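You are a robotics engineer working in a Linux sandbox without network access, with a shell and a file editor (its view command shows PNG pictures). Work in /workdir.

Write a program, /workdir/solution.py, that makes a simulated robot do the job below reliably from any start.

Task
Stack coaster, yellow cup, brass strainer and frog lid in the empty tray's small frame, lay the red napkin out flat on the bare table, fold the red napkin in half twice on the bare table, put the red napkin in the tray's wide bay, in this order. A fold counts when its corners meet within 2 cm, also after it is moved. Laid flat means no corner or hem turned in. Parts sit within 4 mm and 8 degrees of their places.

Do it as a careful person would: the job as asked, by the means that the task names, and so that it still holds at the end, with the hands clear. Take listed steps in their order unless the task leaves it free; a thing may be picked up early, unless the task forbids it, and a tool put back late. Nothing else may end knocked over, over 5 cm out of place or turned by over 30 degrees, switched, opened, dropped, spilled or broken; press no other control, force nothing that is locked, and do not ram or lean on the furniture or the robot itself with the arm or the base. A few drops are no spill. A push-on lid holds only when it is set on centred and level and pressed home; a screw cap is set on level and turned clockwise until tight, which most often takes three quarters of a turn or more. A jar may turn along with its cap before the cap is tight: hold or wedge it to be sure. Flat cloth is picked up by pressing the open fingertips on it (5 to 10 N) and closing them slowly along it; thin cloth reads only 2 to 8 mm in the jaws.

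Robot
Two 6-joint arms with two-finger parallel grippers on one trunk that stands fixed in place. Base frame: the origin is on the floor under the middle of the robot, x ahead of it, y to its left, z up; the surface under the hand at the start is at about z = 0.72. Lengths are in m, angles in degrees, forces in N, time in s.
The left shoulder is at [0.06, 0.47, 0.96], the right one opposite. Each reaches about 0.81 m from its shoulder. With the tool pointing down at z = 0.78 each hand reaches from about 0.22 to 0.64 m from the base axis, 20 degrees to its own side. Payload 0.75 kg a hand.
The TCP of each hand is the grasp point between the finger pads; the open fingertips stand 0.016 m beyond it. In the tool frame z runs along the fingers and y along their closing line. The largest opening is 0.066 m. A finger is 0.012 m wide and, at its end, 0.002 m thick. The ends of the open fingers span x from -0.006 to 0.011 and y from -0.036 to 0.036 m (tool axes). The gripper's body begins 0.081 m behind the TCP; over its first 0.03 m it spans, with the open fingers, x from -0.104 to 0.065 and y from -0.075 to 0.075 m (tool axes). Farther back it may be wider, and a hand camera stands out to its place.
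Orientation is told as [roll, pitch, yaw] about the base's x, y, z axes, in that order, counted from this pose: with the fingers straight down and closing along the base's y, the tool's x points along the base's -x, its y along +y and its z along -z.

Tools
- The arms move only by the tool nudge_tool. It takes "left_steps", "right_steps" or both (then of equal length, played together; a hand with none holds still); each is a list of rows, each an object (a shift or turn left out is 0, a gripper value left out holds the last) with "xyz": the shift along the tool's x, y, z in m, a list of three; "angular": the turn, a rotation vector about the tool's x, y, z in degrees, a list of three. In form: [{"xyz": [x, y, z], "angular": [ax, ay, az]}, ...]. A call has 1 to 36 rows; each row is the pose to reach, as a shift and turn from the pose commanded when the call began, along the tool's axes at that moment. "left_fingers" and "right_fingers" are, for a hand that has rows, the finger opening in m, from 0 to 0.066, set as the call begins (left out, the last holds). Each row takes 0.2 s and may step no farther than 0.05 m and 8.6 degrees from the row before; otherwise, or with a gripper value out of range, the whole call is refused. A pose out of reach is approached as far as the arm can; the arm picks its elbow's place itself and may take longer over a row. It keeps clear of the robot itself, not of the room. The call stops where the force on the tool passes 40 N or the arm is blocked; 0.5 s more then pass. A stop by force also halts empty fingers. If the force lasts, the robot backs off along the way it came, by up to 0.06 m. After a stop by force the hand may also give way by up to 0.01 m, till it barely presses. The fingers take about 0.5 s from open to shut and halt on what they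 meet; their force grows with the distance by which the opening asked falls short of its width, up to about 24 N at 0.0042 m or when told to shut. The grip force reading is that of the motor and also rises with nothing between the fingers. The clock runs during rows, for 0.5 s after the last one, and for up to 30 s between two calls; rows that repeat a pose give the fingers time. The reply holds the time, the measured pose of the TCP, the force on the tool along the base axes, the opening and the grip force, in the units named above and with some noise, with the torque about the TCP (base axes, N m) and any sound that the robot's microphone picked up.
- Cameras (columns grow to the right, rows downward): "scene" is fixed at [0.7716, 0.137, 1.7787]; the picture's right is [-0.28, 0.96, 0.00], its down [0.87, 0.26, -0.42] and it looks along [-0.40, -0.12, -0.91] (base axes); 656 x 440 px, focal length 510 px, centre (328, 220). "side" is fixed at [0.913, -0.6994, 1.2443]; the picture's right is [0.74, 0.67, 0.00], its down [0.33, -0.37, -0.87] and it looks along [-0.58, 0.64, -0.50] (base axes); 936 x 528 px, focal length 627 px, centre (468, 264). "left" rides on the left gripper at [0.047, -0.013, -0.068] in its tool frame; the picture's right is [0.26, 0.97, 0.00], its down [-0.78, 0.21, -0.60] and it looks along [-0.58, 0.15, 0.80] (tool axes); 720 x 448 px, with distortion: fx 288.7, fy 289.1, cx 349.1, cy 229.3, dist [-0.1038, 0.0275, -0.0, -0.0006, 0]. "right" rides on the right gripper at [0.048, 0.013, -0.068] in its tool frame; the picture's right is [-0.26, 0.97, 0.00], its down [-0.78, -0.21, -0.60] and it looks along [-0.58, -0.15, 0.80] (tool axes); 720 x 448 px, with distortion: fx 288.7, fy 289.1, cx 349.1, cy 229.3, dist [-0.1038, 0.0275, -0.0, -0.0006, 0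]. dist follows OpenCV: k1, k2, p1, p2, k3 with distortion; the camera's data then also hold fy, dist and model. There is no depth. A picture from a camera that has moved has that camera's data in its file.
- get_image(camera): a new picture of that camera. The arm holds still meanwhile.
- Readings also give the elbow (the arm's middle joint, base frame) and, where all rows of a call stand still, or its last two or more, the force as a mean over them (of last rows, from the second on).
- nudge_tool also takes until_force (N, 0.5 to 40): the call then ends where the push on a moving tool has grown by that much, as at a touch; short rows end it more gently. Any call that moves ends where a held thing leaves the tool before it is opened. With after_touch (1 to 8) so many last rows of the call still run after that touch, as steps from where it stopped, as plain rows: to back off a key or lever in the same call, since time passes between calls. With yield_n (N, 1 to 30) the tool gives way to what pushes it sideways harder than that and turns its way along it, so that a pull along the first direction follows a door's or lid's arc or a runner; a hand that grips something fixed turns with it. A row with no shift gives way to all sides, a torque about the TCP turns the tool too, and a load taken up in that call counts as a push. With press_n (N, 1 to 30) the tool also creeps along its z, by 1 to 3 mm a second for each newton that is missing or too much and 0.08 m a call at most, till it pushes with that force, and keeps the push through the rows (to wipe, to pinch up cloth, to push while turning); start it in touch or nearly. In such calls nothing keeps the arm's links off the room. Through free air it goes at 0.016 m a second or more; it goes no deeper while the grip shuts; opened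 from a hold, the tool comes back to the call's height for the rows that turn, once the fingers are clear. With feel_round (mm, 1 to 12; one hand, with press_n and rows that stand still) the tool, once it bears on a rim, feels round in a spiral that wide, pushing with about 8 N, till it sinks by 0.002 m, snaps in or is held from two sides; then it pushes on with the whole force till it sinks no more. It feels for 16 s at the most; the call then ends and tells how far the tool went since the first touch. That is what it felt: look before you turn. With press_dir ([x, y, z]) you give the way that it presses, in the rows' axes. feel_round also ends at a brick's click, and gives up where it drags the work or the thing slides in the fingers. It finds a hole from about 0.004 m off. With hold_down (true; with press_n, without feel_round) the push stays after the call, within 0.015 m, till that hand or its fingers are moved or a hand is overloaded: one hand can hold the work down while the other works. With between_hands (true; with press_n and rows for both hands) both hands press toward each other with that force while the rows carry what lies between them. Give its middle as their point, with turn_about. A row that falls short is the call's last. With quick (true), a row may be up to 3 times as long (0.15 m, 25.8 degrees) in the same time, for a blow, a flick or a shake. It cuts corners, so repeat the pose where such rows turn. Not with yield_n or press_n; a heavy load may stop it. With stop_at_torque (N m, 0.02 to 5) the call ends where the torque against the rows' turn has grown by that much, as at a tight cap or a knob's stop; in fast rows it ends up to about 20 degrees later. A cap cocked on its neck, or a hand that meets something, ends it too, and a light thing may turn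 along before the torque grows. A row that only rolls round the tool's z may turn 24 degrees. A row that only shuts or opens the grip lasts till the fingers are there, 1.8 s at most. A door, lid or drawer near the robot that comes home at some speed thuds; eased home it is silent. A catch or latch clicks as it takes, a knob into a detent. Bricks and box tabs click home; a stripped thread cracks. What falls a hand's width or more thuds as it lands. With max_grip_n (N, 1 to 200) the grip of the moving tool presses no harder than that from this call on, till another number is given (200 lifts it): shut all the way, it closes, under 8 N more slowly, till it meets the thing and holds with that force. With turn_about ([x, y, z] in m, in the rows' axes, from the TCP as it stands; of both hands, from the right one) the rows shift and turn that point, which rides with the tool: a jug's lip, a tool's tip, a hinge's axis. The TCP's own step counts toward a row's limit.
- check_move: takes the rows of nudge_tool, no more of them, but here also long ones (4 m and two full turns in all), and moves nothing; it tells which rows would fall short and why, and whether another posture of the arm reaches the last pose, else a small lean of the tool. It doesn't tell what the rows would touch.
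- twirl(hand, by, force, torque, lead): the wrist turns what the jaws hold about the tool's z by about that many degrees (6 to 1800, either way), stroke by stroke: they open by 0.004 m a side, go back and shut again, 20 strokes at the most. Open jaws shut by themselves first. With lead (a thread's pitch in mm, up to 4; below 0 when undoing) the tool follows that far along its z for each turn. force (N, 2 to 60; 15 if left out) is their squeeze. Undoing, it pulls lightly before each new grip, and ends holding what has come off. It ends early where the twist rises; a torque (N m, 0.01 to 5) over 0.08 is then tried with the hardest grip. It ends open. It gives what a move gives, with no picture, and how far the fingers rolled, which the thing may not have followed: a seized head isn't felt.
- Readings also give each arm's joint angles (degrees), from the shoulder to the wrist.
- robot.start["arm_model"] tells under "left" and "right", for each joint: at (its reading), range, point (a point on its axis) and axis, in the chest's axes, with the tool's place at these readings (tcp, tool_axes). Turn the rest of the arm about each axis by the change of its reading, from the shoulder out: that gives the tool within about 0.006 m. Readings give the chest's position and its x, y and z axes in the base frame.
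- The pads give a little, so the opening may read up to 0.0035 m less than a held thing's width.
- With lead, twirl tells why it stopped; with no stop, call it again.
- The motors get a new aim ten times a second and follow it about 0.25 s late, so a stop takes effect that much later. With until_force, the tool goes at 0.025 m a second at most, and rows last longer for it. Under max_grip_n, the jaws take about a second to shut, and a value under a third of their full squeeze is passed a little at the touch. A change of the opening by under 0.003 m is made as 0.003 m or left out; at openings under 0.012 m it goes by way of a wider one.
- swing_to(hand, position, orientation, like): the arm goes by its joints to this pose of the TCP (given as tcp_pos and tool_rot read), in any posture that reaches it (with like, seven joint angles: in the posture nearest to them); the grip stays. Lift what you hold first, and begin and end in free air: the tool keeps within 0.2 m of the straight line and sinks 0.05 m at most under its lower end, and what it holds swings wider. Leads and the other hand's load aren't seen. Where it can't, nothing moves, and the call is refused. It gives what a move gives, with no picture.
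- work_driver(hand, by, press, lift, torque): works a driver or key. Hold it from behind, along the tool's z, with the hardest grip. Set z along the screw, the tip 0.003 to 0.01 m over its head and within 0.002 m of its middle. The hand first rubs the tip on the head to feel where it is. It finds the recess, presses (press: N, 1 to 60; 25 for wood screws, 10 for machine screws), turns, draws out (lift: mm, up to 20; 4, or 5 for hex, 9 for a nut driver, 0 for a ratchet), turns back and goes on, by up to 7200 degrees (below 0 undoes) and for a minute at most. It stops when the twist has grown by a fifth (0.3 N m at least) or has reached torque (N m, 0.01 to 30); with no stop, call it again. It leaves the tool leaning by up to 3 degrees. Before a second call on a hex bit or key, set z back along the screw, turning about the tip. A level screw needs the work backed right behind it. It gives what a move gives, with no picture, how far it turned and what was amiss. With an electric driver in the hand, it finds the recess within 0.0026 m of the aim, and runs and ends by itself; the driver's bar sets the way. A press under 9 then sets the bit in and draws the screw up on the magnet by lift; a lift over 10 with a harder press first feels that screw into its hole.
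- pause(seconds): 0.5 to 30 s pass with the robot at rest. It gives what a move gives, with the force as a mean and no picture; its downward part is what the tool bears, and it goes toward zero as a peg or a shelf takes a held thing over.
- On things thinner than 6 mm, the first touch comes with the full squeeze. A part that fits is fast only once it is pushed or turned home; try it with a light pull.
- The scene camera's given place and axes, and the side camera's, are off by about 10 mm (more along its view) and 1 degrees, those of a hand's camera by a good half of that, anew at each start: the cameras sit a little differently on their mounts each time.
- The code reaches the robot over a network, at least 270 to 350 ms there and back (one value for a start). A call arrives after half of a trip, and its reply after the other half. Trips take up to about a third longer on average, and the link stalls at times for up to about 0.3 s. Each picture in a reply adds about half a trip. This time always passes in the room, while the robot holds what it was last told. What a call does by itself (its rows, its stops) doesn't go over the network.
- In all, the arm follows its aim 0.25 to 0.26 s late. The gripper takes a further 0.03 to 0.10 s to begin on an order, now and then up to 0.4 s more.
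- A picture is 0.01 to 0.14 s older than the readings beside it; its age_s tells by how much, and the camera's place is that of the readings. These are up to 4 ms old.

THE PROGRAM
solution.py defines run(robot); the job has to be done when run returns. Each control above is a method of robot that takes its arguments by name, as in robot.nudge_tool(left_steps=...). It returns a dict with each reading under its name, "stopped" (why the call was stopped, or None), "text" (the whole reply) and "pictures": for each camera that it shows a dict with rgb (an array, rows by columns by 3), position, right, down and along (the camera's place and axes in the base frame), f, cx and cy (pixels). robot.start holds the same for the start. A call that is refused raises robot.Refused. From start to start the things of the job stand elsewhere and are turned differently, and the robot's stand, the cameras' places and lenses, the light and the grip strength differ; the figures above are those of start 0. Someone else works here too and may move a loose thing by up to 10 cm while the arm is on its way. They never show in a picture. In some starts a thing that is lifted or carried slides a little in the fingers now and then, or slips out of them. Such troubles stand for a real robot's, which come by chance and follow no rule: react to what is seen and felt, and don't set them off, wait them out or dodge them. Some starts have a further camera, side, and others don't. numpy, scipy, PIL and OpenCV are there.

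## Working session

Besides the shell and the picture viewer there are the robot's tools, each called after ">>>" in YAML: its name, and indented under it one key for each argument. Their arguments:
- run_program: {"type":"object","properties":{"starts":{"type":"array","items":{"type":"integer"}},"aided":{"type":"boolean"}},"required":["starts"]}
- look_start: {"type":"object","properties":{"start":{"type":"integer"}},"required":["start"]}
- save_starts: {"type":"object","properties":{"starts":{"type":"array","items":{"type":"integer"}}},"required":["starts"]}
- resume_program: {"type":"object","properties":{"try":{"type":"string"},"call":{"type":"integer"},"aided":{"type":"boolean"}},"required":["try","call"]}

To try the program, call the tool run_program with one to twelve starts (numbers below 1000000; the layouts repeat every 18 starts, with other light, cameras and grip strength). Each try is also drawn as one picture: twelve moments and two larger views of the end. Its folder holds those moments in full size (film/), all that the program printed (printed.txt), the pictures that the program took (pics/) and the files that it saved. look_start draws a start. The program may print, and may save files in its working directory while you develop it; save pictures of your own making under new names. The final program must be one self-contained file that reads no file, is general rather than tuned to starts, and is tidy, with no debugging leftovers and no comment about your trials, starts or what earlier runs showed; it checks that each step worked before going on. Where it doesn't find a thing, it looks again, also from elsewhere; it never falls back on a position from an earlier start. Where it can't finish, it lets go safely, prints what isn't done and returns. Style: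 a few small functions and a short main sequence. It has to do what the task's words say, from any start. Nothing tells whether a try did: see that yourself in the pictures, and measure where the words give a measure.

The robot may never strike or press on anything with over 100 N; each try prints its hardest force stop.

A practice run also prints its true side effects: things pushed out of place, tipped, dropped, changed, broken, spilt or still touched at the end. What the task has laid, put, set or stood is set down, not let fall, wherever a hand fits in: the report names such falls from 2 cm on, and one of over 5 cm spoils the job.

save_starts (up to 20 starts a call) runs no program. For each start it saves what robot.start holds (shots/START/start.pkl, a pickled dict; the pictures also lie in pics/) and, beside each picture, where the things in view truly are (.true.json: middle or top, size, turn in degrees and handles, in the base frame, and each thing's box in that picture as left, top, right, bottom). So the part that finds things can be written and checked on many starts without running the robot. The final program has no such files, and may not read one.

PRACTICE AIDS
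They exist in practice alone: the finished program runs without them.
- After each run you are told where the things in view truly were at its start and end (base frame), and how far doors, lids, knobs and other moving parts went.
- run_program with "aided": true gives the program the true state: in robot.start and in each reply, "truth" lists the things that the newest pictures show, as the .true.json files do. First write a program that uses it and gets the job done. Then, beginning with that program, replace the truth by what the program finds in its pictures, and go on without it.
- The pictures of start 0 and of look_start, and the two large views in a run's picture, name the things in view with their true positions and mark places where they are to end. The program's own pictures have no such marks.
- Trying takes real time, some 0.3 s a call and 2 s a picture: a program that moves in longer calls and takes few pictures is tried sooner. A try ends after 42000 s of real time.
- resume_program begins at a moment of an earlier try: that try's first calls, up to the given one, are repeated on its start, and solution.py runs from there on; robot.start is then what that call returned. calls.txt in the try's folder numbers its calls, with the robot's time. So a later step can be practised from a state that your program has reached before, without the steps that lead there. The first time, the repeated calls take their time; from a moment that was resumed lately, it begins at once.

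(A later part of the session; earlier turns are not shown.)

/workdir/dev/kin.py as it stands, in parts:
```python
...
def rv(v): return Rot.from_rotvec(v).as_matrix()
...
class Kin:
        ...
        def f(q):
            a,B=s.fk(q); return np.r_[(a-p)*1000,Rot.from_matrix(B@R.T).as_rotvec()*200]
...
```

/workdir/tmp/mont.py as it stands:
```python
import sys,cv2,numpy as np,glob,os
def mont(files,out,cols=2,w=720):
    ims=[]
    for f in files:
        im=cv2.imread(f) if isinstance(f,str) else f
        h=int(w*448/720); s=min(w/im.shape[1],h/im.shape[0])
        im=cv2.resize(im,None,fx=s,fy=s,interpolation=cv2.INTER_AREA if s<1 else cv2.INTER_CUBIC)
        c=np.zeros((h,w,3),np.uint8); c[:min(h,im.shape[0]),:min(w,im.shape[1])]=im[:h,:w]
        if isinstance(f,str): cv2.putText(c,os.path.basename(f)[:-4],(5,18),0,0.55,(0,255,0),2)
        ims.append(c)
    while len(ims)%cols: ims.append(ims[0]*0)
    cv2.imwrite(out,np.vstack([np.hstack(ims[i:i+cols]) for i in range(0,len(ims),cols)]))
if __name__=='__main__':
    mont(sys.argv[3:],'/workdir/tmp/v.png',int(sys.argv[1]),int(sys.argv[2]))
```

>>> run_program:
  starts: [0,4,8]
  aided: true

```text
start 0: the program ran to its end; ended at 117 s after 77 calls; force stops 0; side effects: none; picture: runs/003_start0/film.png
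truly, at the start (base frame, m): wooden coaster middle [0.597, 0.286, 0.728], turned 164.0 degrees; yellow guest cup middle [0.587, 0.156, 0.745], turned 103.0 degrees; brass strainer middle [0.428, 0.124, 0.736], turned 94.0 degrees; frog lid middle [0.366, 0.035, 0.737], turned -45.0 degrees; red napkin middle [0.399, -0.296, 0.738], its own corners [[0.318, -0.228, 0.749], [0.323, -0.365, 0.748], [0.481, -0.365, 0.725], [0.466, -0.215, 0.73]], 31% lying open; bare table top [0.493, 0.04, 0.72], turned -90.0 degrees; tray's wide bay top [0.385, 0.364, 0.726], turned -90.0 degrees; guest tray middle [0.385, 0.32, 0.728], turned -90.0 degrees; bamboo dish middle [0.401, -0.297, 0.731], turned -86.0 degrees; spare wooden slat middle [0.692, 0.385, 0.886], turned -90.0 degrees; white-rimmed tasting cup middle [0.795, 0.153, 0.754], turned -160.0 degrees
truly, at the end (base frame, m): wooden coaster middle [0.597, 0.286, 0.728], turned 164.0 degrees; yellow guest cup middle [0.587, 0.156, 0.745], turned 103.0 degrees; brass strainer middle [0.428, 0.124, 0.736], turned 94.0 degrees; frog lid middle [0.366, 0.035, 0.737], turned -45.0 degrees; red napkin middle [0.399, -0.296, 0.738], its own corners [[0.318, -0.228, 0.749], [0.323, -0.365, 0.748], [0.481, -0.365, 0.725], [0.466, -0.215, 0.73]], 31% lying open; bare table top [0.493, 0.04, 0.72], turned -90.0 degrees; tray's wide bay top [0.385, 0.364, 0.726], turned -90.0 degrees; bamboo dish middle [0.401, -0.297, 0.731], turned -86.0 degrees; guest tray middle [0.385, 0.32, 0.728], turned -90.0 degrees; box lid middle [0.62, -0.53, 0.806], turned -85.0 degrees; gift box middle [0.62, -0.53, 0.768], turned -85.0 degrees
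2] [0.1, 0.2, 0.2] [-5.8, -4.4, -1.2] None [31.6, -2.4, 0.0, 114.1, 0.2, 68.4, 31.2]
go right [ 0.351 -0.297  0.86 ] [0, 0, 0] 3 -> 73.0 [0.3559, -0.2921, 0.8637] [0.1, -0.8, 0.0] [1.4, 0.4, 3.6] None [31.2, 9.0, 0.0, 118.8, -0.4, 51.5, 31.5]
go right [ 0.351 -0.297  0.86 ] [0, 0, 40] 6 -> 76.0 [0.3506, -0.2975, 0.8585] [0.1, 0.3, 39.7] [3.8, 2.6, 0.4] None [30.6, 9.0, 0.0, 120.0, 0.1, 51.3, -9.2]
go right [ 0.351 -0.297  0.86 ] [0, 0, -40] 11 -> 80.0 [0.35, -0.299, 0.8575] [-0.3, 0.3, -39.4] [3.2, 2.0, -0.5] None [30.5, 9.0, 0.0, 120.2, 0.2, 51.2, 69.7]
go right [ 0.401 -0.297  0.88 ] [0, 20, 0] 6 -> 82.9 [0.3997, -0.2971, 0.8817] [0.0, 19.9, -0.3] [-9.1, -2.6, 0.0] None [22.9, 24.2, 0.0, 93.5, 7.8, 80.7, 20.6]
go right [ 0.281 -0.297  0.88 ] [0, -20, 0] 6 -> 85.9 [0.2833, -0.2983, 0.8801] [-0.5, -19.9, -0.1] [4.7, 5.7, -1.2] None [48.2, -9.8, 0.0, 141.1, -24.8, 38.3, 66.6]
go right [ 0.351 -0.297  0.88 ] [20, 0, 0] 4 -> 88.4 [0.3484, -0.2955, 0.8812] [20.5, -0.1, 0.2] [-6.9, -1.4, -0.8] None [19.9, 2.7, 0.0, 126.3, 26.8, 47.0, 1.9]
go right [ 0.351 -0.297  0.88 ] [-20, 0, 0] 6 -> 91.5 [0.3513, -0.2989, 0.8789] [-19.8, 0.0, -0.2] [-6.2, -4.6, -0.2] None [39.4, 13.9, 0.0, 110.7, -16.2, 69.2, 47.1]
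go right [ 0.32 -0.1   0.95] [0, 0, 0] 7 -> 94.7 [0.3202, -0.0998, 0.947] [-0.8, -0.3, 0.2] [-6.2, -8.6, -2.1] None [55.2, 21.0, 0.0, 82.9, -0.7, 76.6, 55.1]
go right [ 0.32 -0.05  0.88] [0, 0, 40] 6 -> 97.7 [0.3201, -0.0514, 0.8814] [0.0, 0.1, 39.9] [-5.8, -9.0, 0.0] None [58.1, 32.3, 0.0, 77.3, 0.0, 70.6, 18.2]
go right [ 0.42 -0.1   0.88] [0, 0, 60] 4 -> 100.2 [0.4183, -0.0988, 0.8778] [0.1, -0.2, 59.7] [-9.7, -9.4, -0.8] None [45.9, 37.0, 0.0, 69.6, 0.1, 73.2, -13.8]
go right [ 0.45 -0.05  0.88] [0, -25, 50] 4 -> 102.8 [0.4501, -0.0483, 0.8674] [0.4, -23.6, 50.1] [10.2, 9.9, -3.4] None [46.6, 34.9, 0.0, 79.0, 2.6, 42.6, -5.2]
go right [ 0.5  -0.15  0.88] [0, -25, 0] 7 -> 106.0 [0.4987, -0.1514, 0.8799] [0.1, -24.9, 0.1] [2.7, 2.1, -4.8] None [41.9, 30.7, 0.0, 84.3, -22.0, 48.0, 54.0]
go right [0.35 0.03 0.88] [0, -20, 50] 7 -> 109.2 [0.3529, 0.0311, 0.8935] [-0.8, -21.1, 50.4] [-6.8, -11.0, -1.1] None [61.3, 35.8, 0.0, 71.5, -5.9, 52.3, 13.8]
go right [ 0.3  -0.15  0.86] [0, 0, -30] 12 -> 113.3 [0.3003, -0.1478, 0.8527] [-0.3, 0.1, -29.8] [5.1, 7.9, -3.6] None [53.2, 19.5, 0.0, 105.2, 0.2, 55.7, 82.9]
go right [ 0.341 -0.297  0.95 ] [0, 0, 0] 6 -> 116.3 [0.3382, -0.2994, 0.9495] [0.7, 0.4, -0.2] [5.0, 3.9, -3.0] None [31.0, -2.1, 0.0, 114.2, 0.9, 67.9, 30.8]

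start 4: the program ran to its end; ended at 114 s after 77 calls; force stops 0; side effects: none; picture: runs/003_start4/film.png
truly, at the start (base frame, m): wooden coaster middle [0.579, 0.25, 0.728], turned 118.0 degrees; yellow guest cup middle [0.596, 0.135, 0.745], turned -98.0 degrees; brass strainer middle [0.511, 0.093, 0.736], turned 33.0 degrees; frog lid middle [0.367, -0.012, 0.737], turned 26.0 degrees; red napkin middle [0.424, -0.329, 0.738], its own corners [[0.364, -0.242, 0.749], [0.333, -0.376, 0.748], [0.486, -0.417, 0.725], [0.511, -0.268, 0.73]], 31% lying open; bare table top [0.493, 0.04, 0.72], turned -90.0 degrees; tray's wide bay top [0.385, 0.364, 0.726], turned -90.0 degrees; guest tray middle [0.385, 0.32, 0.728], turned -90.0 degrees; bamboo dish middle [0.427, -0.33, 0.731], turned -101.0 degrees; spare wooden slat middle [0.692, 0.385, 0.886], turned -90.0 degrees; white tea cup middle [0.702, 0.458, 0.872], turned 145.0 degrees
truly, at the end (base frame, m): wooden coaster middle [0.579, 0.25, 0.728], turned 118.0 degrees; yellow guest cup middle [0.593, 0.083, 0.745], turned -98.0 degrees; brass strainer middle [0.511, 0.093, 0.736], turned 33.0 degrees; frog lid middle [0.367, -0.012, 0.737], turned 26.0 degrees; red napkin middle [0.424, -0.329, 0.738], its own corners [[0.364, -0.242, 0.749], [0.333, -0.376, 0.748], [0.486, -0.417, 0.725], [0.511, -0.268, 0.73]], 31% lying open; bare table top [0.493, 0.04, 0.72], turned -90.0 degrees; tray's wide bay top [0.385, 0.364, 0.726], turned -90.0 degrees; bamboo dish middle [0.427, -0.33, 0.731], turned -101.0 degrees; guest tray middle [0.385, 0.32, 0.728], turned -90.0 degrees; box lid middle [0.62, -0.53, 0.806], turned -85.0 degrees; gift box middle [0.62, -0.53, 0.768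], turned -85.0 degrees
0.6, -0.1] [-6.9, -3.4, -0.9] None [24.5, -0.6, 0.0, 112.0, 0.4, 69.2, 24.4]
go right [ 0.377 -0.33   0.86 ] [0, 0, 0] 3 -> 71.2 [0.385, -0.3277, 0.8643] [0.1, -0.8, -0.1] [1.7, 1.2, 3.1] None [23.8, 10.4, 0.0, 116.6, -0.2, 52.3, 24.0]
go right [ 0.377 -0.33   0.86 ] [0, 0, 40] 6 -> 74.1 [0.3764, -0.3317, 0.8564] [-0.1, 0.3, 40.2] [2.7, 0.9, 2.3] None [23.7, 10.4, 0.0, 118.5, -0.3, 51.4, -16.3]
go right [ 0.377 -0.33   0.86 ] [0, 0, -40] 11 -> 78.0 [0.375, -0.3311, 0.8561] [-0.4, 0.3, -40.0] [3.2, 0.5, -2.0] None [23.7, 10.4, 0.0, 118.5, 0.1, 51.6, 63.6]
go right [ 0.427 -0.33   0.88 ] [0, 20, 0] 6 -> 80.9 [0.4254, -0.3282, 0.8827] [0.0, 19.6, -0.2] [-9.5, -2.8, -0.5] None [18.1, 26.1, 0.0, 90.0, 6.1, 82.6, 16.5]
go right [ 0.307 -0.33   0.88 ] [0, -20, 0] 6 -> 83.7 [0.3099, -0.3318, 0.8784] [-0.2, -19.8, 0.1] [6.8, 4.3, -1.2] None [37.3, -10.3, 0.0, 141.9, -21.5, 34.4, 53.5]
go right [ 0.377 -0.33   0.88 ] [20, 0, 0] 4 -> 86.2 [0.3724, -0.3294, 0.8811] [20.2, 0.0, 0.3] [-8.0, -0.8, -0.3] None [13.0, 4.9, 0.0, 123.2, 25.9, 50.4, -3.8]
go right [ 0.377 -0.33   0.88 ] [-20, 0, 0] 6 -> 89.1 [0.378, -0.3302, 0.8807] [-20.0, -0.1, -0.1] [-6.6, -4.5, -0.9] None [33.2, 14.2, 0.0, 109.8, -17.9, 68.3, 41.8]
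go right [ 0.32 -0.1   0.95] [0, 0, 0] 8 -> 92.3 [0.3213, -0.1025, 0.9477] [-0.7, -0.4, 0.0] [-6.5, -9.3, -1.2] None [54.9, 20.5, 0.0, 83.5, -0.7, 76.4, 55.1]
go right [ 0.32 -0.05  0.88] [0, 0, 40] 6 -> 95.2 [0.3206, -0.05, 0.8816] [0.0, 0.2, 40.0] [-4.6, -7.4, 0.3] None [58.1, 32.6, 0.0, 76.7, 0.1, 70.9, 18.0]
go right [ 0.42 -0.1   0.88] [0, 0, 60] 4 -> 97.7 [0.4207, -0.1002, 0.8791] [0.4, -0.2, 59.6] [-8.9, -10.1, -1.2] None [45.5, 37.1, 0.0, 69.2, 0.4, 73.6, -14.2]
go right [ 0.45 -0.05  0.88] [0, -25, 50] 4 -> 100.2 [0.4495, -0.0511, 0.8675] [0.1, -23.8, 50.3] [10.1, 10.4, -3.2] None [46.5, 34.3, 0.0, 80.0, 2.4, 41.9, -5.3]
go right [ 0.5  -0.15  0.88] [0, -25, 0] 7 -> 103.2 [0.4962, -0.1485, 0.8776] [0.1, -24.3, 0.1] [0.9, 1.7, -5.2] None [42.2, 31.0, 0.0, 83.9, -21.4, 48.5, 54.0]
go right [0.35 0.03 0.88] [0, -20, 50] 7 -> 106.3 [0.3524, 0.0338, 0.8921] [-1.1, -21.5, 50.5] [-6.2, -11.5, -0.6] None [61.6, 36.1, 0.0, 71.3, -6.6, 51.9, 14.4]
go right [ 0.3  -0.15  0.86] [0, 0, -30] 12 -> 110.4 [0.301, -0.1504, 0.8545] [-0.3, 0.1, -29.8] [4.8, 8.2, -2.9] None [52.9, 19.0, 0.0, 105.5, 0.2, 55.7, 82.6]
go right [ 0.367 -0.33   0.95 ] [0, 0, 0] 7 -> 113.5 [0.3632, -0.3333, 0.9458] [0.4, 0.9, -0.6] [2.4, 1.1, -4.1] None [23.8, -0.3, 0.0, 112.8, 0.9, 68.2, 24.0]

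start 8: the program ran to its end; ended at 116 s after 77 calls; force stops 0; side effects: none; picture: runs/003_start8/film.png
truly, at the start (base frame, m): wooden coaster middle [0.657, 0.248, 0.728], turned 128.0 degrees; yellow guest cup middle [0.572, 0.064, 0.745], turned -69.0 degrees; brass strainer middle [0.431, 0.086, 0.736], turned 15.0 degrees; frog lid middle [0.372, -0.037, 0.737], turned 28.0 degrees; red napkin middle [0.461, -0.353, 0.738], its own corners [[0.388, -0.277, 0.749], [0.378, -0.414, 0.748], [0.536, -0.43, 0.725], [0.537, -0.28, 0.73]], 31% lying open; bare table top [0.493, 0.04, 0.72], turned -90.0 degrees; tray's wide bay top [0.385, 0.364, 0.726], turned -90.0 degrees; guest tray middle [0.385, 0.32, 0.728], turned -90.0 degrees; bamboo dish middle [0.464, -0.354, 0.731], turned -92.0 degrees; spare wooden slat middle [0.692, 0.385, 0.886], turned -90.0 degrees; white tea cup middle [0.702, 0.458, 0.872], turned 145.0 degrees
truly, at the end (base frame, m): wooden coaster middle [0.657, 0.248, 0.728], turned 128.0 degrees; yellow guest cup middle [0.572, 0.064, 0.745], turned -69.0 degrees; brass strainer middle [0.431, 0.086, 0.736], turned 15.0 degrees; frog lid middle [0.372, -0.037, 0.737], turned 28.0 degrees; red napkin middle [0.461, -0.353, 0.738], its own corners [[0.388, -0.277, 0.749], [0.378, -0.414, 0.748], [0.536, -0.43, 0.725], [0.537, -0.28, 0.73]], 31% lying open; bare table top [0.493, 0.04, 0.72], turned -90.0 degrees; tray's wide bay top [0.385, 0.364, 0.726], turned -90.0 degrees; bamboo dish middle [0.464, -0.354, 0.731], turned -92.0 degrees; box lid middle [0.62, -0.53, 0.806], turned -85.0 degrees; gift box middle [0.62, -0.53, 0.768], turned -85.0 degrees; guest tray middle [0.385, 0.32, 0.728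], turned -90.0 degrees
.1, 0.4, 0.0] [-5.8, -1.8, -0.1] None [18.7, 3.8, 0.0, 106.5, 0.3, 70.1, 18.6]
go right [ 0.414 -0.354  0.86 ] [0, 0, 0] 3 -> 72.3 [0.4183, -0.3518, 0.8636] [0.3, -0.6, 0.0] [0.6, 0.1, 3.8] None [18.2, 14.0, 0.0, 111.3, 0.1, 54.1, 18.1]
go right [ 0.414 -0.354  0.86 ] [0, 0, 40] 6 -> 75.2 [0.4148, -0.354, 0.8596] [-0.1, -0.2, 40.1] [0.1, 0.0, 1.5] None [18.2, 14.1, 0.0, 112.1, -0.1, 53.6, -22.0]
go right [ 0.414 -0.354  0.86 ] [0, 0, -40] 11 -> 79.1 [0.4125, -0.3547, 0.8581] [-0.3, 0.1, -39.8] [-0.9, -0.2, 1.1] None [18.1, 14.1, 0.0, 112.5, 0.0, 53.7, 58.0]
go right [ 0.464 -0.354  0.88 ] [0, 20, 0] 6 -> 82.0 [0.4629, -0.3532, 0.8796] [-0.1, 19.9, -0.3] [-8.6, -2.4, 0.0] None [13.9, 31.8, 0.0, 81.0, 4.8, 86.6, 13.0]
go right [ 0.344 -0.354  0.88 ] [0, -20, 0] 6 -> 85.0 [0.3446, -0.3576, 0.877] [-0.4, -19.5, 0.0] [6.0, 3.5, -2.0] None [27.6, -7.1, 0.0, 138.8, -17.5, 32.3, 41.0]
go right [ 0.414 -0.354  0.88 ] [20, 0, 0] 4 -> 87.5 [0.4122, -0.3515, 0.8826] [20.1, -0.3, 0.1] [-6.1, -0.7, 0.4] None [8.1, 10.0, 0.0, 115.6, 24.8, 53.9, -6.8]
go right [ 0.414 -0.354  0.88 ] [-20, 0, 0] 6 -> 90.4 [0.4154, -0.3549, 0.8806] [-19.5, -0.1, 0.3] [-7.2, -3.9, 0.5] None [27.1, 17.1, 0.0, 105.2, -18.8, 67.9, 35.5]
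go right [ 0.32 -0.1   0.95] [0, 0, 0] 9 -> 93.9 [0.3227, -0.1015, 0.9469] [-0.8, -0.3, 0.0] [-4.2, -6.7, -1.8] None [54.8, 21.1, 0.0, 82.8, -0.7, 76.7, 54.9]
go right [ 0.32 -0.05  0.88] [0, 0, 40] 6 -> 96.9 [0.319, -0.0505, 0.8814] [0.0, 0.2, 39.5] [-4.5, -6.8, 1.0] None [58.3, 32.4, 0.0, 77.1, 0.1, 70.7, 18.7]
go right [ 0.42 -0.1   0.88] [0, 0, 60] 4 -> 99.5 [0.4217, -0.0995, 0.8782] [0.1, -0.1, 59.9] [-7.4, -8.5, -0.2] None [45.6, 37.5, 0.0, 68.8, 0.1, 73.7, -14.3]
go right [ 0.45 -0.05  0.88] [0, -25, 50] 4 -> 102.0 [0.4485, -0.0496, 0.8676] [-0.1, -23.3, 50.6] [9.1, 8.9, -3.2] None [46.8, 34.7, 0.0, 79.2, 2.0, 42.9, -5.1]
go right [ 0.5  -0.15  0.88] [0, -25, 0] 7 -> 105.1 [0.4966, -0.149, 0.8786] [1.0, -24.6, -0.4] [4.2, 3.3, -5.1] None [42.0, 30.6, 0.0, 84.6, -21.2, 47.5, 54.1]
go right [0.35 0.03 0.88] [0, -20, 50] 7 -> 108.2 [0.3523, 0.0302, 0.8902] [-0.8, -21.3, 50.0] [-4.9, -8.4, -0.4] None [61.4, 35.6, 0.0, 72.4, -6.2, 51.4, 14.4]
go right [ 0.3  -0.15  0.86] [0, 0, -30] 11 -> 112.1 [0.3027, -0.1471, 0.8552] [-0.6, -0.2, -29.6] [5.0, 6.2, -4.0] None [53.2, 19.6, 0.0, 104.3, -0.2, 56.7, 82.8]
go right [ 0.404 -0.354  0.95 ] [0, 0, 0] 8 -> 115.5 [0.4004, -0.3575, 0.9446] [0.8, 0.8, -0.5] [0.6, 0.7, -4.9] None [17.7, 4.3, 0.0, 107.4, 1.1, 69.0, 17.7]
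```

```bash
cd /workdir; cat > dev/cam.py <<'E'
import numpy as np, cv2
from scipy.spatial.transform import Rotation as Rot
class Cam:
    def __init__(s,p):
        s.rgb=p['rgb']; s.o=np.array(p['position'],float); s.R=Rot.from_matrix(np.array([p['right'],p['down'],p['along']]).T).as_matrix()
        s.K=np.array([[p['f'],0,p['cx']],[0,p.get('fy',p['f']),p['cy']],[0,0,1.]]); s.dist=np.array(p.get('dist',np.zeros(5)),float)
    def moved(s,x):
        import copy
        c=copy.copy(s); c.R=Rot.from_rotvec(x[3:6]).as_matrix()@s.R; c.o=s.o+x[:3]; return c
    def project(s,P):
        c=(np.asarray(P,float)-s.o)@s.R; z=np.maximum(c[...,2],1e-3); x=c[...,0]/z; y=c[...,1]/z
        k1,k2,p1,p2,k3=s.dist; r=x*x+y*y; g=1+r*(k1+r*(k2+r*k3))
        u=x*g+2*p1*x*y+p2*(r+2*x*x); v=y*g+p1*(r+2*y*y)+2*p2*x*y
        return np.stack([s.K[0,0]*u+s.K[0,2],s.K[1,1]*v+s.K[1,2]],-1)
    def norm(s,uv):
        return cv2.undistortPointsIter(np.asarray(uv,float).reshape(-1,1,2),s.K,s.dist,None,None,(3,30,1e-9)).reshape(-1,2)
    def ray(s,uv):
        n=s.norm(uv); d=np.c_[n,np.ones(len(n))]@s.R.T; return d/np.linalg.norm(d,axis=1)[:,None]
    def hit(s,uv,z):
        d=s.ray(uv); return s.o+d*((z-s.o[2])/d[:,2])[:,None]
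E
cat > dev/sfm.py <<'E'
import sys,pickle,time; sys.path.insert(0,'/workdir/dev')
from kin import *; from cam import *
start,L=pickle.load(open(sys.argv[1]+'/log.pkl','rb'))
cams=[(c,r,Cam(p['pictures'][c]),p['truth']) for c,r,p in L]
sift=cv2.SIFT_create(contrastThreshold=0.01)
masks={}
for h in ['left','right']:
    m=np.max([c.rgb.max(2) for n,r,c,t in cams if n==h],0)<75
    masks[h]=(cv2.dilate(m.astype(np.uint8),np.ones((11,11)))==0).astype(np.uint8)
F=[]
for n,r,c,t in cams:
    k,d=sift.detectAndCompute(cv2.cvtColor(c.rgb,cv2.COLOR_RGB2GRAY),masks.get(n))
    F.append((np.array([a.pt for a in k]),d))
print([len(f[0]) for f in F])
bf=cv2.BFMatcher()
M={}
N=len(cams); C=np.zeros((N,N),int)
for i in range(N):
    for j in range(i):
        m=bf.knnMatch(F[i][1],F[j][1],k=2); m=np.array([(a.queryIdx,a.trainIdx) for a,b in m if a.distance<0.75*b.distance])
        if len(m)<10: continue
        a=cams[i][2].norm(F[i][0][m[:,0]]); b=cams[j][2].norm(F[j][0][m[:,1]])
        E,inl=cv2.findEssentialMat(a,b,np.eye(3),cv2.RANSAC,0.999,1/300)
        if inl is None or inl.sum()<10: continue
        M[i,j]=m[inl.ravel()>0]; C[i,j]=C[j,i]=inl.sum()
np.set_printoptions(linewidth=250,threshold=100000)
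print(C.max(1),np.sort(C,1)[:,-4],C[21])
pickle.dump((F,M),open(sys.argv[1]+'/matches.pkl','wb'))
E
time python3 dev/sfm.py runs/003_start0
```

```text
[1895, 2123, 1607, 1933, 2071, 1700, 1393, 1843, 1598, 2016, 2205, 1831, 1683, 1681, 1696, 1976, 1756, 2261, 1471, 1943, 2093, 2693, 1507, 1209, 1329, 1338, 1032, 1750, 1480, 1532, 1507, 1485, 1266, 2139, 1811, 2147, 1150, 1611]
[244 191  46 191  50  43  19  28  54 124  88 117  72  41  43  58  36  41  72  67 244 124 430 168 107 101  35  46 108 168  39  82  73  73  46  82  31 430] [50 74 30 59 30 27 17 16 30 45 52 50 31 33 25 28 26 36 21 41 46 33 79 89 64 34 18 29 79 66 27 33 26 43 27 32 22 66] [ 29  28  11  28  30   0  10  14  11 124  13  44  19  11  18  33  20  16  12  67  14   0   0   0  10   0   0  10   0  10  11   0   0   0  10  16  10  10]
real	1m34.210s
user	1m46.981s
sys	0m0.488s
```

```bash
cd /workdir; cat > dev/fit0.py <<'E'
import sys,pickle,time; sys.path.insert(0,'/workdir/dev'); sys.path.insert(0,'/workdir/tmp')
from kin import *; from cam import *
from scipy.ndimage import map_coordinates, gaussian_filter, gaussian_filter1d
from mont import mont
def rrect(a,b,r,z,n=6):
    out=[]
    for k,(sx,sy) in enumerate([(1,1),(-1,1),(-1,-1),(1,-1)]):
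        t=np.linspace(0,np.pi/2,n)+k*np.pi/2
        out.append(np.c_[sx*(a-r)+r*np.cos(t),sy*(b-r)+r*np.sin(t),np.full(n,z)])
    return np.vstack(out)
def ring(r,z,n=48):
    t=np.arange(n)*2*np.pi/n; return np.c_[r*np.cos(t),r*np.sin(t),np.full(n,z)]
def place(P,c,yaw=0): return P@rv([0,0,np.radians(yaw)]).T+c
def outline(cam,P,step=0.004):
    # hull as seen from the camera, on a horizontal plane below it
    d=P-cam.o; n=d[:,:2]/-d[:,2:]
    H=P[cv2.convexHull((n*1000).astype(np.float32),returnPoints=False,clockwise=False).ravel()]
    S=[];T=[]
    for a,b in zip(H,np.roll(H,-1,0)):
        L=np.linalg.norm(b-a); k=max(1,int(round(L/step)))
        S.append(a+(b-a)*((np.arange(k)+.5)/k)[:,None]); T.append(np.tile((b-a)/L,(k,1)))
    return np.vstack(S),np.vstack(T)
def normals(cam,S,T):
    u=cam.project(S); t=cam.project(S+T*1e-4)-u; t/=np.linalg.norm(t,axis=1)[:,None]+1e-12
    return u,np.c_[-t[:,1],t[:,0]]
def snap(ev,u,n,reach,mask,line=False):
    k=np.arange(-reach,reach+.01,.5); q=u[:,None]+n[:,None]*k[None,:,None]
    v=map_coordinates(ev,[q[...,1],q[...,0]],order=1,mode='nearest')
    ok=map_coordinates(mask.astype(np.float32),[q[...,1],q[...,0]],order=0,cval=0)>0
    g=gaussian_filter1d(v,2,axis=1,order=2)*4 if line else -gaussian_filter1d(v,2,axis=1,order=1)*2
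    g=g*ok
    i=np.argmax(g*np.exp(-.5*(k/reach)**2),1).clip(1,len(k)-2); r=np.arange(len(u))
    a,b,c=g[r,i-1],g[r,i],g[r,i+1]
    d=k[i]+.25*np.clip((a-c)/np.minimum(a-2*b+c,-1e-9),-1,1)
    return d,b*ok[:,len(k)//2]
def chroma(rgb):
    f=gaussian_filter(rgb.astype(np.float32),(.7,.7,0)); return (f[...,0]-f[...,2])/(f.sum(2)+10)
TRAY=np.vstack([rrect(.095,.14,.008,.013),rrect(.094,.139,.008,.0153),rrect(.093,.138,.008,0.)])
DISH=np.vstack([rrect(.085,.085,.018,.022),rrect(.085,.085,.018,.02),rrect(.075,.075,.018,0.)])
CUP=np.vstack([ring(.0255,.049),ring(.0275,.03),ring(.026,.018),ring(.02,.008)])
STR=np.vstack([ring(.026,.032),ring(.026,.025),ring(.018,0)])
LID=np.vstack([ring(.026,.011),ring(.026,.009)])
MODELS={'guest tray':TRAY,'bamboo dish':DISH,'yellow guest cup':CUP,'brass strainer':STR,'frog lid':LID}
def solids(truth):
    out=[]
    for t in truth:
        if t['name'] in MODELS: out.append(place(MODELS[t['name']],[*t['centre'][:2],.72],t['yaw']+90))
    return out
def fitcam(cam,sol,mask,lines=(),x0=None,reaches=(30,20,12,8,5,3,3)):
    ev=chroma(cam.rgb); lum=np.log(gaussian_filter(cam.rgb.astype(np.float32).mean(2),.7)+5); x=np.zeros(6) if x0 is None else x0
    for reach in reaches:
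        c=cam.moved(x); PP=[];U=[];N=[];W=[]
        for S,T,line in [(*outline(c,P),0) for P in sol]+([(*l,1) for l in lines]):
            z=(S-c.o)@c.R; keep=(z[:,2]>.03)&(np.abs(z[:,:2]).max(1)<1.6*z[:,2]); S=S[keep];T=T[keep]
            if not len(S): continue
            u,n=normals(c,S,T); n=-n
            d,g=snap(lum if line else ev,u,n,reach,mask,line); ok=g>(0.03 if line else 0.008)
            PP.append(S[ok]);U.append((u+n*d[:,None])[ok]);N.append(n[ok])
        PP,U,N=map(np.vstack,(PP,U,N))
        r=least_squares(lambda x:np.r_[((cam.moved(x).project(PP)-U)*N).sum(1),x[:3]/.02,x[3:]/.1],x,loss='cauchy',f_scale=max(reach/6,.6),x_scale=.01); x=r.x
    res=r.fun[:-6]
    sd=np.sqrt(np.diag(np.linalg.inv(r.jac.T@r.jac)))
    return x,U,res,sd
if __name__=='__main__':
    start,L=pickle.load(open(sys.argv[1]+'/log.pkl','rb'))
    cams=[(c,r,Cam(p['pictures'][c]),p['truth']) for c,r,p in L]
    masks={'scene':np.ones((440,656),bool)}
    for h in ['left','right']:
        m=np.sort([c.rgb.max(2) for n,r,c,t in cams if n==h],0)[-2]<85
        masks[h]=(cv2.dilate(m.astype(np.uint8),np.ones((9,9)))==0)
    ims=[];out=[]
    np.set_printoptions(precision=1,suppress=True,linewidth=200)
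    T={t['name']:t for t in start['truth']}
    X=[float(a) for a in sys.argv[2:]]
    x=None;last=None
    for n,r,c,t in cams:
        T.update({a['name']:a for a in t}); sol=solids(T.values())
        y=np.arange(-.7,.5,.01); lines=[(np.c_[y*0+a,y,y*0+.72],np.tile([0,1.,0],(len(y),1))) for a in X]
        x,U,res,sd=fitcam(c,sol,masks[n],lines)
        im=c.rgb[...,::-1].copy(); cc=c.moved(x)
        for P in sol:
            S=outline(cc,P)[0]
            for u in cc.project(S[(S-cc.o)@cc.R[:,2]>.05]): cv2.circle(im,tuple(np.clip(np.round(u),-99,999).astype(int)),1,(0,255,0),-1)
        ims.append(im)
        if n!='scene':
            tcp=np.array(r[n+'_tcp_pos']); dt=x[:3]+(rv(x[3:])-np.eye(3))@(tcp-c.o)
            print(n,np.array(r[n+'_joint angles'])[J],'dcam',x[:3]*1000,'dtcp',dt*1000,'rot',np.degrees(x[3:]),len(res),round(np.mean(abs(res)<1),2),'sd',sd[:3].max().round(4)*1000)
            out.append((n,r,c.o,c.R,x,sd,np.mean(abs(res)<1)))
        else:
            print('scene',x[:3]*1000,np.degrees(x[3:])); sc=cc
    pickle.dump((out,sc),open(sys.argv[1]+'/poses.pkl','wb'))
    mont(ims[::2],'tmp/v.png',4,400)
E
time python3 dev/fit0.py runs/003_start0
```

```text
left [ 42.2   4.  106.8   0.1  69.7  42.2] dcam [-23.8 -10.7   7.8] dtcp [-17.3  -9.3  13. ] rot [ 2.5 -5.4 -1.7] 240 0.82 sd 1.3
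left [ 39.   14.  110.4   0.2  54.4  38.9] dcam [-10.   -6.6   9.8] dtcp [-5.8 -6.9 12.9] rot [ 1.5 -3.2 -2.3] 193 0.78 sd 0.9
left [ 36.6  25.8 108.    0.2  46.9  36.3] dcam [-1.4 -6.6  6.7] dtcp [ 1.2 -7.   8.5] rot [ 1.2 -1.8 -2.2] 99 0.74 sd 1.7
left [ 39.   16.9 109.6  -0.2  54.1  39.1] dcam [-7.5 -5.5 10.2] dtcp [-3.9 -6.1 12.8] rot [ 1.3 -2.7 -2.4] 197 0.74 sd 0.8
left [ 36.7  17.3 105.2  -0.1  56.7  -3.4] dcam [ 9.5  7.2 23.4] dtcp [ 6.2  3.6 22.5] rot [-0.6  1.6 -3.9] 143 0.85 sd 2.0
left [ 37.8  17.3 107.7  -0.2  55.4  77.7] dcam [11.1 -6.4 17.4] dtcp [11.2 -5.7 17.8] rot [ 1.5  1.4 -2.4] 178 0.85 sd 2.4
left [ 40.7  20.3  96.9   0.2  62.3 120.8] dcam [ -0.9 -11.   15.6] dtcp [ 3.1 -8.9 17. ] rot [ 1.7 -1.9 -2. ] 230 0.93 sd 1.5
left [ 28.1  12.1 111.6   0.   57.1 -51.8] dcam [ 6.4  2.9 15.8] dtcp [ 3.3  0.7 16.5] rot [-0.9  0.2 -3.7] 182 0.74 sd 2.0
left [33.1 21.8 96.5 11.  78.  28.9] dcam [-17.6  -6.9   8.8] dtcp [-11.3  -4.9  11.1] rot [ 2.1 -4.2 -2.1] 213 0.84 sd 1.2
left [ 56.7   0.5 130.  -25.5  41.9  74.6] dcam [ 24.5 -17.9  17.5] dtcp [ 18.5 -18.   10.1] rot [ 2.7  7.2 -2.2] 172 0.7 sd 0.8
left [ 46.4  20.4  99.2 -14.1  74.6  51.9] dcam [-9.8 -4.2 14.9] dtcp [-4.9 -5.7 18.2] rot [ 0.8 -3.3 -2.7] 180 0.88 sd 1.6
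left [ 30.5   9.6 117.8  24.2  45.9  14.7] dcam [-32.9 -22.2  -9.5] dtcp [-23.6 -17.7  -2.9] rot [ 4.9 -8.3 -1.2] 172 0.68 sd 1.0
left [53.8 33.5 78.1 -0.5 67.6 54. ] dcam [  6.  -24.8 -15.7] dtcp [  6.  -19.5 -14.5] rot [ 5.1  0.2 -0.6] 138 0.75 sd 0.8
left [46.5 46.1 56.6  0.1 77.8 76.6] dcam [ 32.9  16.5 -10.4] dtcp [ 22.6  12.6 -16.4] rot [-4.1  7.2  2.5] 128 0.66 sd 0.9
left [39.3 46.2 56.7  0.3 76.9 99.2] dcam [  6.2 -20.4  13.5] dtcp [  9.9 -18.5  15.7] rot [ 2.  -2.1 -1.5] 188 0.88 sd 1.7
left [ 41.5  65.9  19.6 -15.   97.4 100. ] dcam [ 12.5  -4.3 -17.2] dtcp [  7.7  -3.1 -17.3] rot [0.6 2.8 2.1] 107 0.83 sd 1.5
left [ 39.9  47.7  59.9 -19.4  55.7  48.5] dcam [ -15.6  -72.  -114.7] dtcp [-18.8 -37.5 -67.8] rot [  5.7 -34.8  26. ] 41 0.76 sd 4.1000000000000005
left [ 50.4  38.2  74.  -20.4  36.4  33.2] dcam [  3.5  96.4 -77. ] dtcp [  3.3  84.5 -48. ] rot [-14.4 -16.   -6.7] 45 0.82 sd 4.6
left [63.7 33.9 74.6 -0.9 71.2 63.7] dcam [ 11.6 -30.3 -17.5] dtcp [ 12.5 -24.6 -15.4] rot [ 4.6 -1.   0.6] 150 0.6 sd 1.2
left [ 33.1  -9.8 129.    1.6  60.1  32.4] dcam [-25.6  -0.8   5.7] dtcp [-19.5  -0.5  10.5] rot [ 2.  -5.  -2.2] 215 0.82 sd 1.1
left [ 42.    2.2 108.7   0.2  68.7  41.8] dcam [-24.1 -10.9   7.1] dtcp [-17.7  -9.4  12.4] rot [ 2.6 -5.4 -1.7] 235 0.82 sd 1.3
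scene [ 563.5  294.4 -471. ] [-13.6  35.5   6.7]
right [ 31.6  -2.4 114.1   0.2  68.4  31.2] dcam [  3.8 148.9  86.9] dtcp [ -0.8 126.9  91.5] rot [-21.3   5.2   3.2] 73 0.6 sd 9.700000000000001
right [ 31.2   9.  118.8  -0.4  51.5  31.5] dcam [-44.1  71.9  27. ] dtcp [-35.9  58.3  38.3] rot [-15.9  -6.4   3.8] 65 0.54 sd 3.4
right [ 30.6   9.  120.    0.1  51.3  -9.2] dcam [20.1 41.6 72.4] dtcp [12.  28.3 65.3] rot [-9.6  6.9 -2. ] 71 0.51 sd 2.8
right [ 30.5   9.  120.2   0.2  51.2  69.7] dcam [-67.9   1.8 -11.9] dtcp [-45.8   1.4   2.6] rot [ -4.  -17.    5.6] 38 0.71 sd 3.1
right [22.9 24.2 93.5  7.8 80.7 20.6] dcam [ 4.  15.7 64.4] dtcp [ 4.6 11.6 65.3] rot [-5.1  1.   7.9] 37 0.76 sd 9.6
right [ 48.2  -9.8 141.1 -24.8  38.3  66.6] dcam [-38.3  34.4  44.7] dtcp [-36.9  28.   49.2] rot [-5.6 -2.4 -1.8] 81 0.64 sd 7.1000000000000005
right [ 19.9   2.7 126.3  26.8  47.    1.9] dcam [15.6 76.  72.3] dtcp [ 8.1 61.  66.7] rot [-10.2   6.3  -3.2] 86 0.55 sd 2.8
right [ 39.4  13.9 110.7 -16.2  69.2  47.1] dcam [-63.4 -16.4  -0.3] dtcp [-47.4 -13.   14.5] rot [ -0.8 -14.7   4.4] 40 0.68 sd 7.6
right [55.2 21.  82.9 -0.7 76.6 55.1] dcam [-84.8 108.8 -76.5] dtcp [-68.6  87.6 -50.2] rot [-14.6 -20.2  -7.3] 96 0.52 sd 2.7
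right [58.1 32.3 77.3  0.  70.6 18.2] dcam [  0.9 -27.5 -16.2] dtcp [  4.4 -22.8 -12.1] rot [-0.5 -5.4  6.5] 131 0.69 sd 1.1
right [ 45.9  37.   69.6   0.1  73.2 -13.8] dcam [ -0.3 -44.3 137.7] dtcp [ -1.1 -60.4 131.2] rot [-14.8  -0.8   3.9] 142 0.62 sd 3.1
right [46.6 34.9 79.   2.6 42.6 -5.2] dcam [ -9.5  -0.9 -85.5] dtcp [  1.2  -3.2 -70.5] rot [ 13.3  -4.3 -10. ] 94 0.72 sd 1.4
right [ 41.9  30.7  84.3 -22.   48.   54. ] dcam [0. 0. 0.] dtcp [0. 0. 0.] rot [0. 0. 0.] 0 nan sd 20.0
right [61.3 35.8 71.5 -5.9 52.3 13.8] dcam [ 20.6  43.6 121.3] dtcp [ 12.8  28.  103.8] rot [-16.1   8.2  -0.1] 114 0.59 sd 4.5
right [ 53.2  19.5 105.2   0.2  55.7  82.9] dcam [ -2.2 106.8 107.2] dtcp [-13.7  99.3 106.6] rot [-6.7 10.2  0.9] 61 0.59 sd 9.799999999999999
right [ 31.   -2.1 114.2   0.9  67.9  30.8] dcam [  2.5 126.2  90. ] dtcp [ -1.9 108.1  92.8] rot [-17.9   4.9   3.6] 77 0.6 sd 7.3
numpy/_core/fromnumeric.py:3860: RuntimeWarning: Mean of empty slice.
  return _methods._mean(a, axis=axis, dtype=dtype,
numpy/_core/_methods.py:144: RuntimeWarning: invalid value encountered in scalar divide
  ret = ret.dtype.type(ret / rcount)

real	0m5.084s
user	0m5.128s
sys	0m0.088s
```

View /workdir/tmp/v.png

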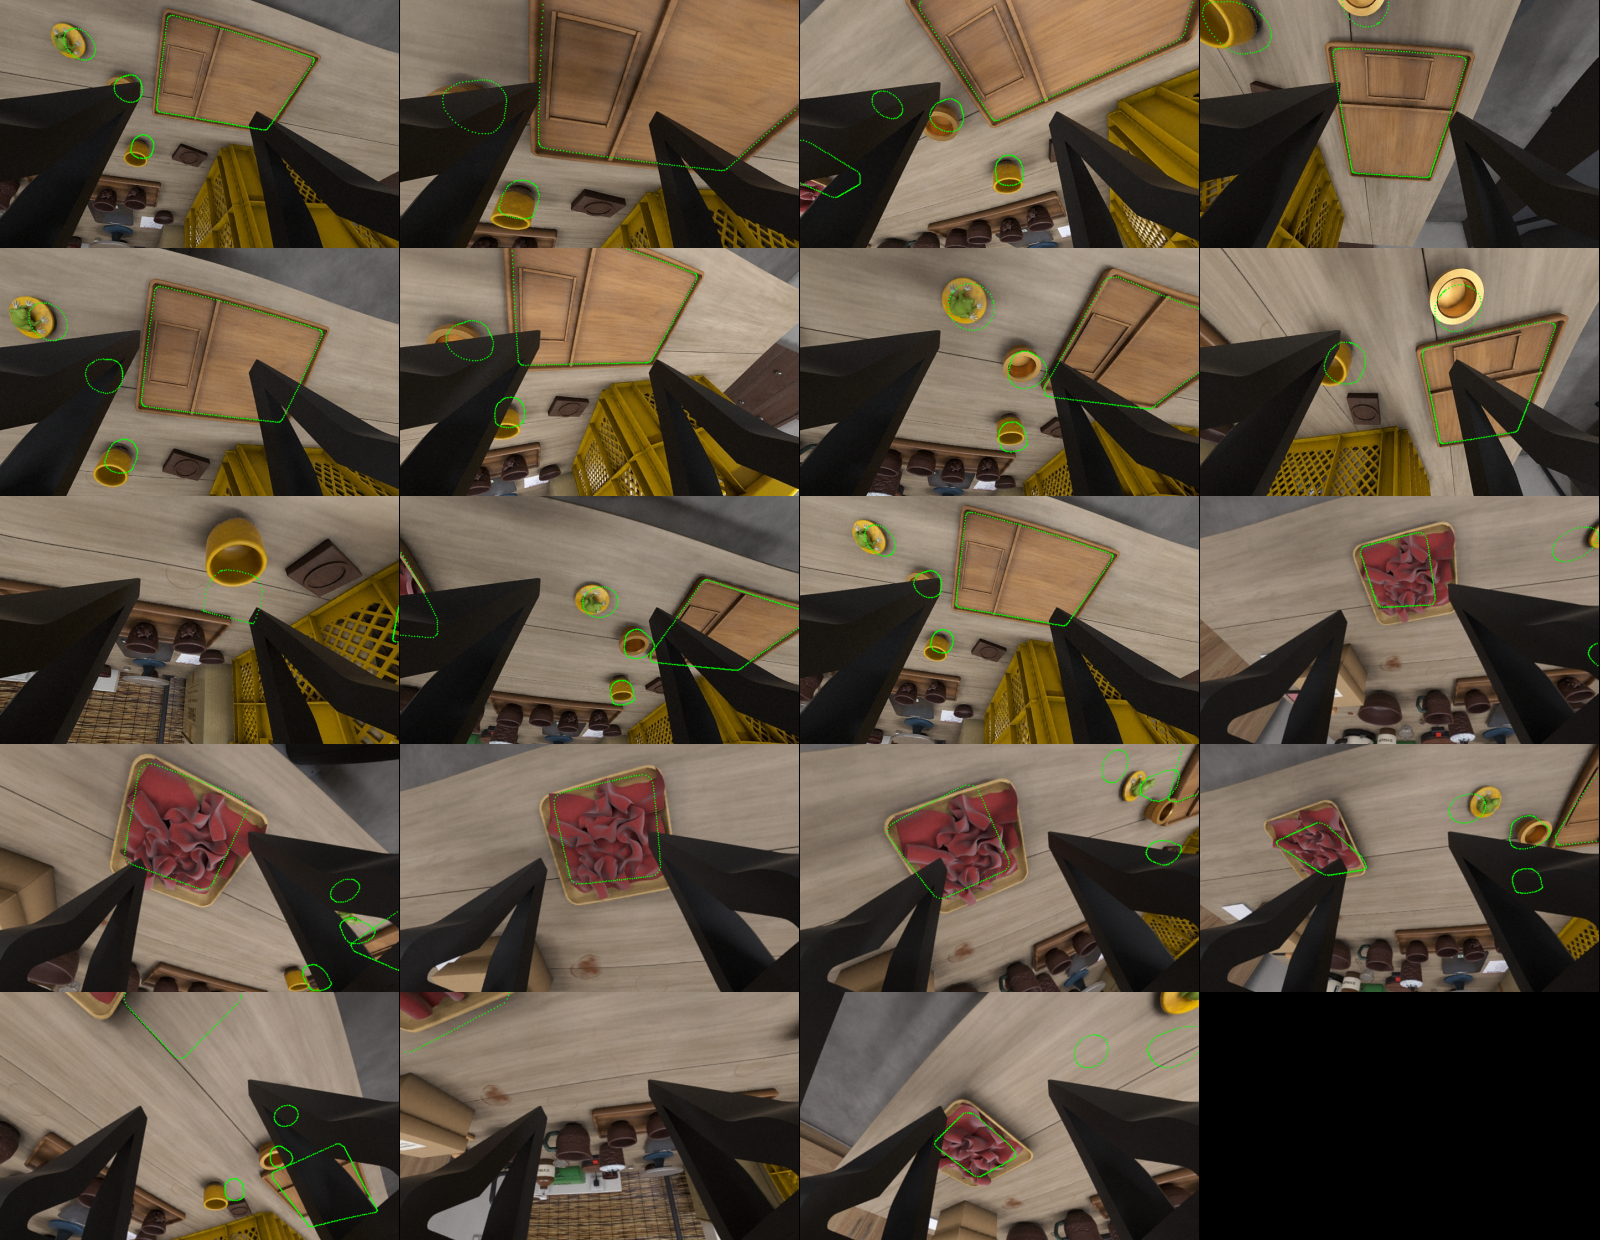

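```bash
cd /workdir; python3 - <<'E'
s=open('dev/fit0.py').read()
s=s.replace("u,n=normals(c,S,T); n=-n","u,n=normals(c,S,T)")
s=s.replace("x,U,res,sd=fitcam(c,sol,masks[n],lines)","x,U,res,sd=fitcam(c,sol,masks[n],lines,boxinit(c,t),(14,10,7,5,3,3))")
s=s.replace("if __name__","""def boxinit(c,truth):
    B=[(place(MODELS[t['name']],[*t['centre'][:2],.72],t['yaw']+90),np.array(t['box'])) for t in truth if t['name'] in MODELS and 'box' in t]
    h,w=c.rgb.shape[:2]
    def f(x):
        cc=c.moved(x); out=[x[:3]/.004,x[3:]/.03]
        for P,b in B:
            u=cc.project(P); ok=np.array([b[0]>0,b[1]>0,b[2]<w-1,b[3]<h-1])
            if ok.all(): out.append((np.r_[u.min(0),u.max(0)]-b)/2)
        return np.concatenate(out)
    return least_squares(f,np.zeros(6),x_scale=.01,loss='soft_l1').x
if __name__""")
s=s.replace("'dcam',x[:3]*1000,","")
open('dev/fit0.py','w').write(s)
E
python3 dev/fit0.py runs/003_start0 2>/dev/null; python3 - <<'E'
import sys,pickle; sys.path.insert(0,'/workdir/dev')
from cam import *
from scipy.ndimage import map_coordinates
out,sc=pickle.load(open('/workdir/runs/003_start0/poses.pkl','rb'))
X,Y=np.meshgrid(np.arange(.2,.75,.0005),np.arange(-.2,0,.002),indexing='ij')
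u=sc.project(np.dstack([X,Y,X*0+.72])); v=map_coordinates(sc.rgb.mean(2),[u[...,1],u[...,0]],order=1).mean(1)
from scipy.signal import find_peaks
print(X[find_peaks(-v,prominence=8)[0],0], X[np.argmax(np.diff(v[:200])),0])
E
```

```text
left [ 42.2   4.  106.8   0.1  69.7  42.2] dtcp [ 4.8 -0.4 -4.7] rot [ 2.  -2.1 -1.9] 357 0.93 sd 0.7
left [ 39.   14.  110.4   0.2  54.4  38.9] dtcp [ 4.  -0.9 -4.8] rot [ 1.6 -1.6 -2.4] 297 0.9 sd 0.5
left [ 36.6  25.8 108.    0.2  46.9  36.3] dtcp [ 2.8 -1.9 -6. ] rot [ 1.7 -1.8 -2.6] 164 0.79 sd 1.0
left [ 39.   16.9 109.6  -0.2  54.1  39.1] dtcp [ 4.3 -0.8 -4.9] rot [ 1.6 -1.6 -2.5] 282 0.92 sd 0.4
left [ 36.7  17.3 105.2  -0.1  56.7  -3.4] dtcp [ 1.3 -1.9 -4.2] rot [ 1.6 -1.5 -2.4] 240 0.9 sd 0.8
left [ 37.8  17.3 107.7  -0.2  55.4  77.7] dtcp [ 2.8  0.6 -6.1] rot [ 2.1 -2.4 -2.4] 204 0.86 sd 3.6
left [ 40.7  20.3  96.9   0.2  62.3 120.8] dtcp [ 1.3  1.9 -7.1] rot [ 2.9 -2.3 -2.3] 270 0.76 sd 0.9
left [ 28.1  12.1 111.6   0.   57.1 -51.8] dtcp [ 0.2 -3.  -5.9] rot [ 1.8 -1.  -2.4] 377 0.75 sd 1.0
left [33.1 21.8 96.5 11.  78.  28.9] dtcp [ 2.5  0.9 -7.8] rot [ 2.  -1.2 -2.2] 311 0.9 sd 0.4
left [ 56.7   0.5 130.  -25.5  41.9  74.6] dtcp [-4.7 -1.2  1.3] rot [ 0.2 -3.2 -2.5] 325 0.63 sd 0.6
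left [ 46.4  20.4  99.2 -14.1  74.6  51.9] dtcp [ 5.9 -0.6 -3. ] rot [ 1.8 -2.1 -2.2] 218 0.96 sd 0.9
left [ 30.5   9.6 117.8  24.2  45.9  14.7] dtcp [ 0.3 -2.9 -6.9] rot [ 2.  -1.4 -2.5] 323 0.83 sd 0.6
left [53.8 33.5 78.1 -0.5 67.6 54. ] dtcp [ 4.  -3.3 -7.8] rot [ 2.  -2.5 -1.7] 297 0.9 sd 0.5
left [46.5 46.1 56.6  0.1 77.8 76.6] dtcp [ 1.2 -0.9 -8.3] rot [ 2.6 -2.8 -1.7] 280 0.83 sd 0.5
left [39.3 46.2 56.7  0.3 76.9 99.2] dtcp [ 3.4  0.7 -8.7] rot [ 3.  -1.7 -1.3] 260 0.87 sd 0.4
left [ 41.5  65.9  19.6 -15.   97.4 100. ] dtcp [ 1.1  1.3 -1.4] rot [ 2.6 -2.8 -0.4] 198 0.87 sd 0.7
left [ 39.9  47.7  59.9 -19.4  55.7  48.5] dtcp [ 9.4 -2.5 -5.7] rot [ 1.7 -0.1 -2.3] 64 0.8 sd 11.9
left [ 50.4  38.2  74.  -20.4  36.4  33.2] dtcp [-10.9 -11.7  -3.7] rot [ 1.6 -5.6 -1.3] 108 0.69 sd 2.9
left [63.7 33.9 74.6 -0.9 71.2 63.7] dtcp [ 4.2 -3.6 -8.9] rot [ 1.7 -3.  -1.6] 314 0.89 sd 0.6
left [ 33.1  -9.8 129.    1.6  60.1  32.4] dtcp [ 4.2 -0.9 -5.5] rot [ 2.3 -2.1 -2.2] 252 0.85 sd 1.0
left [ 42.    2.2 108.7   0.2  68.7  41.8] dtcp [ 4.7 -0.5 -4.9] rot [ 2.  -2.1 -1.9] 359 0.92 sd 0.7
scene [-10.5 -11.6  39.1] [-0.4 -2.6 -0.5]
right [ 31.6  -2.4 114.1   0.2  68.4  31.2] dtcp [ 0.6 -1.1  5.9] rot [-3.3  1.2  3.8] 158 0.91 sd 1.8
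right [ 31.2   9.  118.8  -0.4  51.5  31.5] dtcp [ 0.2 -2.2  5.7] rot [-2.5  1.6  4.1] 131 0.93 sd 1.6
right [ 30.6   9.  120.    0.1  51.3  -9.2] dtcp [-0.2 -4.   4.5] rot [-3.1  1.   4.4] 218 0.8 sd 0.4
right [ 30.5   9.  120.2   0.2  51.2  69.7] dtcp [-0.  -2.9  1.9] rot [-2.1  1.2  4.3] 115 0.96 sd 1.7
right [22.9 24.2 93.5  7.8 80.7 20.6] dtcp [-0.1 -4.2  3.2] rot [-1.7  2.   3.9] 135 0.95 sd 2.3
right [ 48.2  -9.8 141.1 -24.8  38.3  66.6] dtcp [ 3.4 -1.2  5.4] rot [-3.9  0.3  3.6] 142 0.89 sd 2.2
right [ 19.9   2.7 126.3  26.8  47.    1.9] dtcp [-7.2  0.8  7.2] rot [-1.   1.   0.1] 163 0.52 sd 1.5
right [ 39.4  13.9 110.7 -16.2  69.2  47.1] dtcp [ 3.6 -0.6  9.6] rot [-3.3  1.9  3.2] 117 0.94 sd 3.2
right [55.2 21.  82.9 -0.7 76.6 55.1] dtcp [ 1.6 -4.1  3.2] rot [-3.2 -0.3  3.6] 276 0.78 sd 1.1
right [58.1 32.3 77.3  0.  70.6 18.2] dtcp [ 3.8 -6.1 -4.5] rot [-2.4 -1.2  4.2] 282 0.8 sd 0.6
right [ 45.9  37.   69.6   0.1  73.2 -13.8] dtcp [-13.5  27.2  29.6] rot [-6.9 -2.3 -0.8] 89 0.55 sd 1.9
right [46.6 34.9 79.   2.6 42.6 -5.2] dtcp [23.2  3.  -5.4] rot [-0.3  6.1  4. ] 95 0.63 sd 4.4
right [ 41.9  30.7  84.3 -22.   48.   54. ] dtcp [-1.1  1.4  3.7] rot [-4.5  0.1  2.7] 38 1.0 sd 20.5
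right [61.3 35.8 71.5 -5.9 52.3 13.8] dtcp [ 0.9 -7.2 -3.8] rot [-3.  -2.   3.6] 330 0.86 sd 0.9
right [ 53.2  19.5 105.2   0.2  55.7  82.9] dtcp [-0.3 -4.5  2.7] rot [-2.4 -0.5  4.5] 129 0.96 sd 1.0
right [ 31.   -2.1 114.2   0.9  67.9  30.8] dtcp [ 0.  -0.8  5.6] rot [-3.3  1.1  3.8] 159 0.91 sd 1.7
[0.2435 0.2605 0.3015 0.367  0.4455 0.4585 0.4995 0.566  0.591  0.645
 0.6585 0.7005 0.7445] 0.24750000000000005
```

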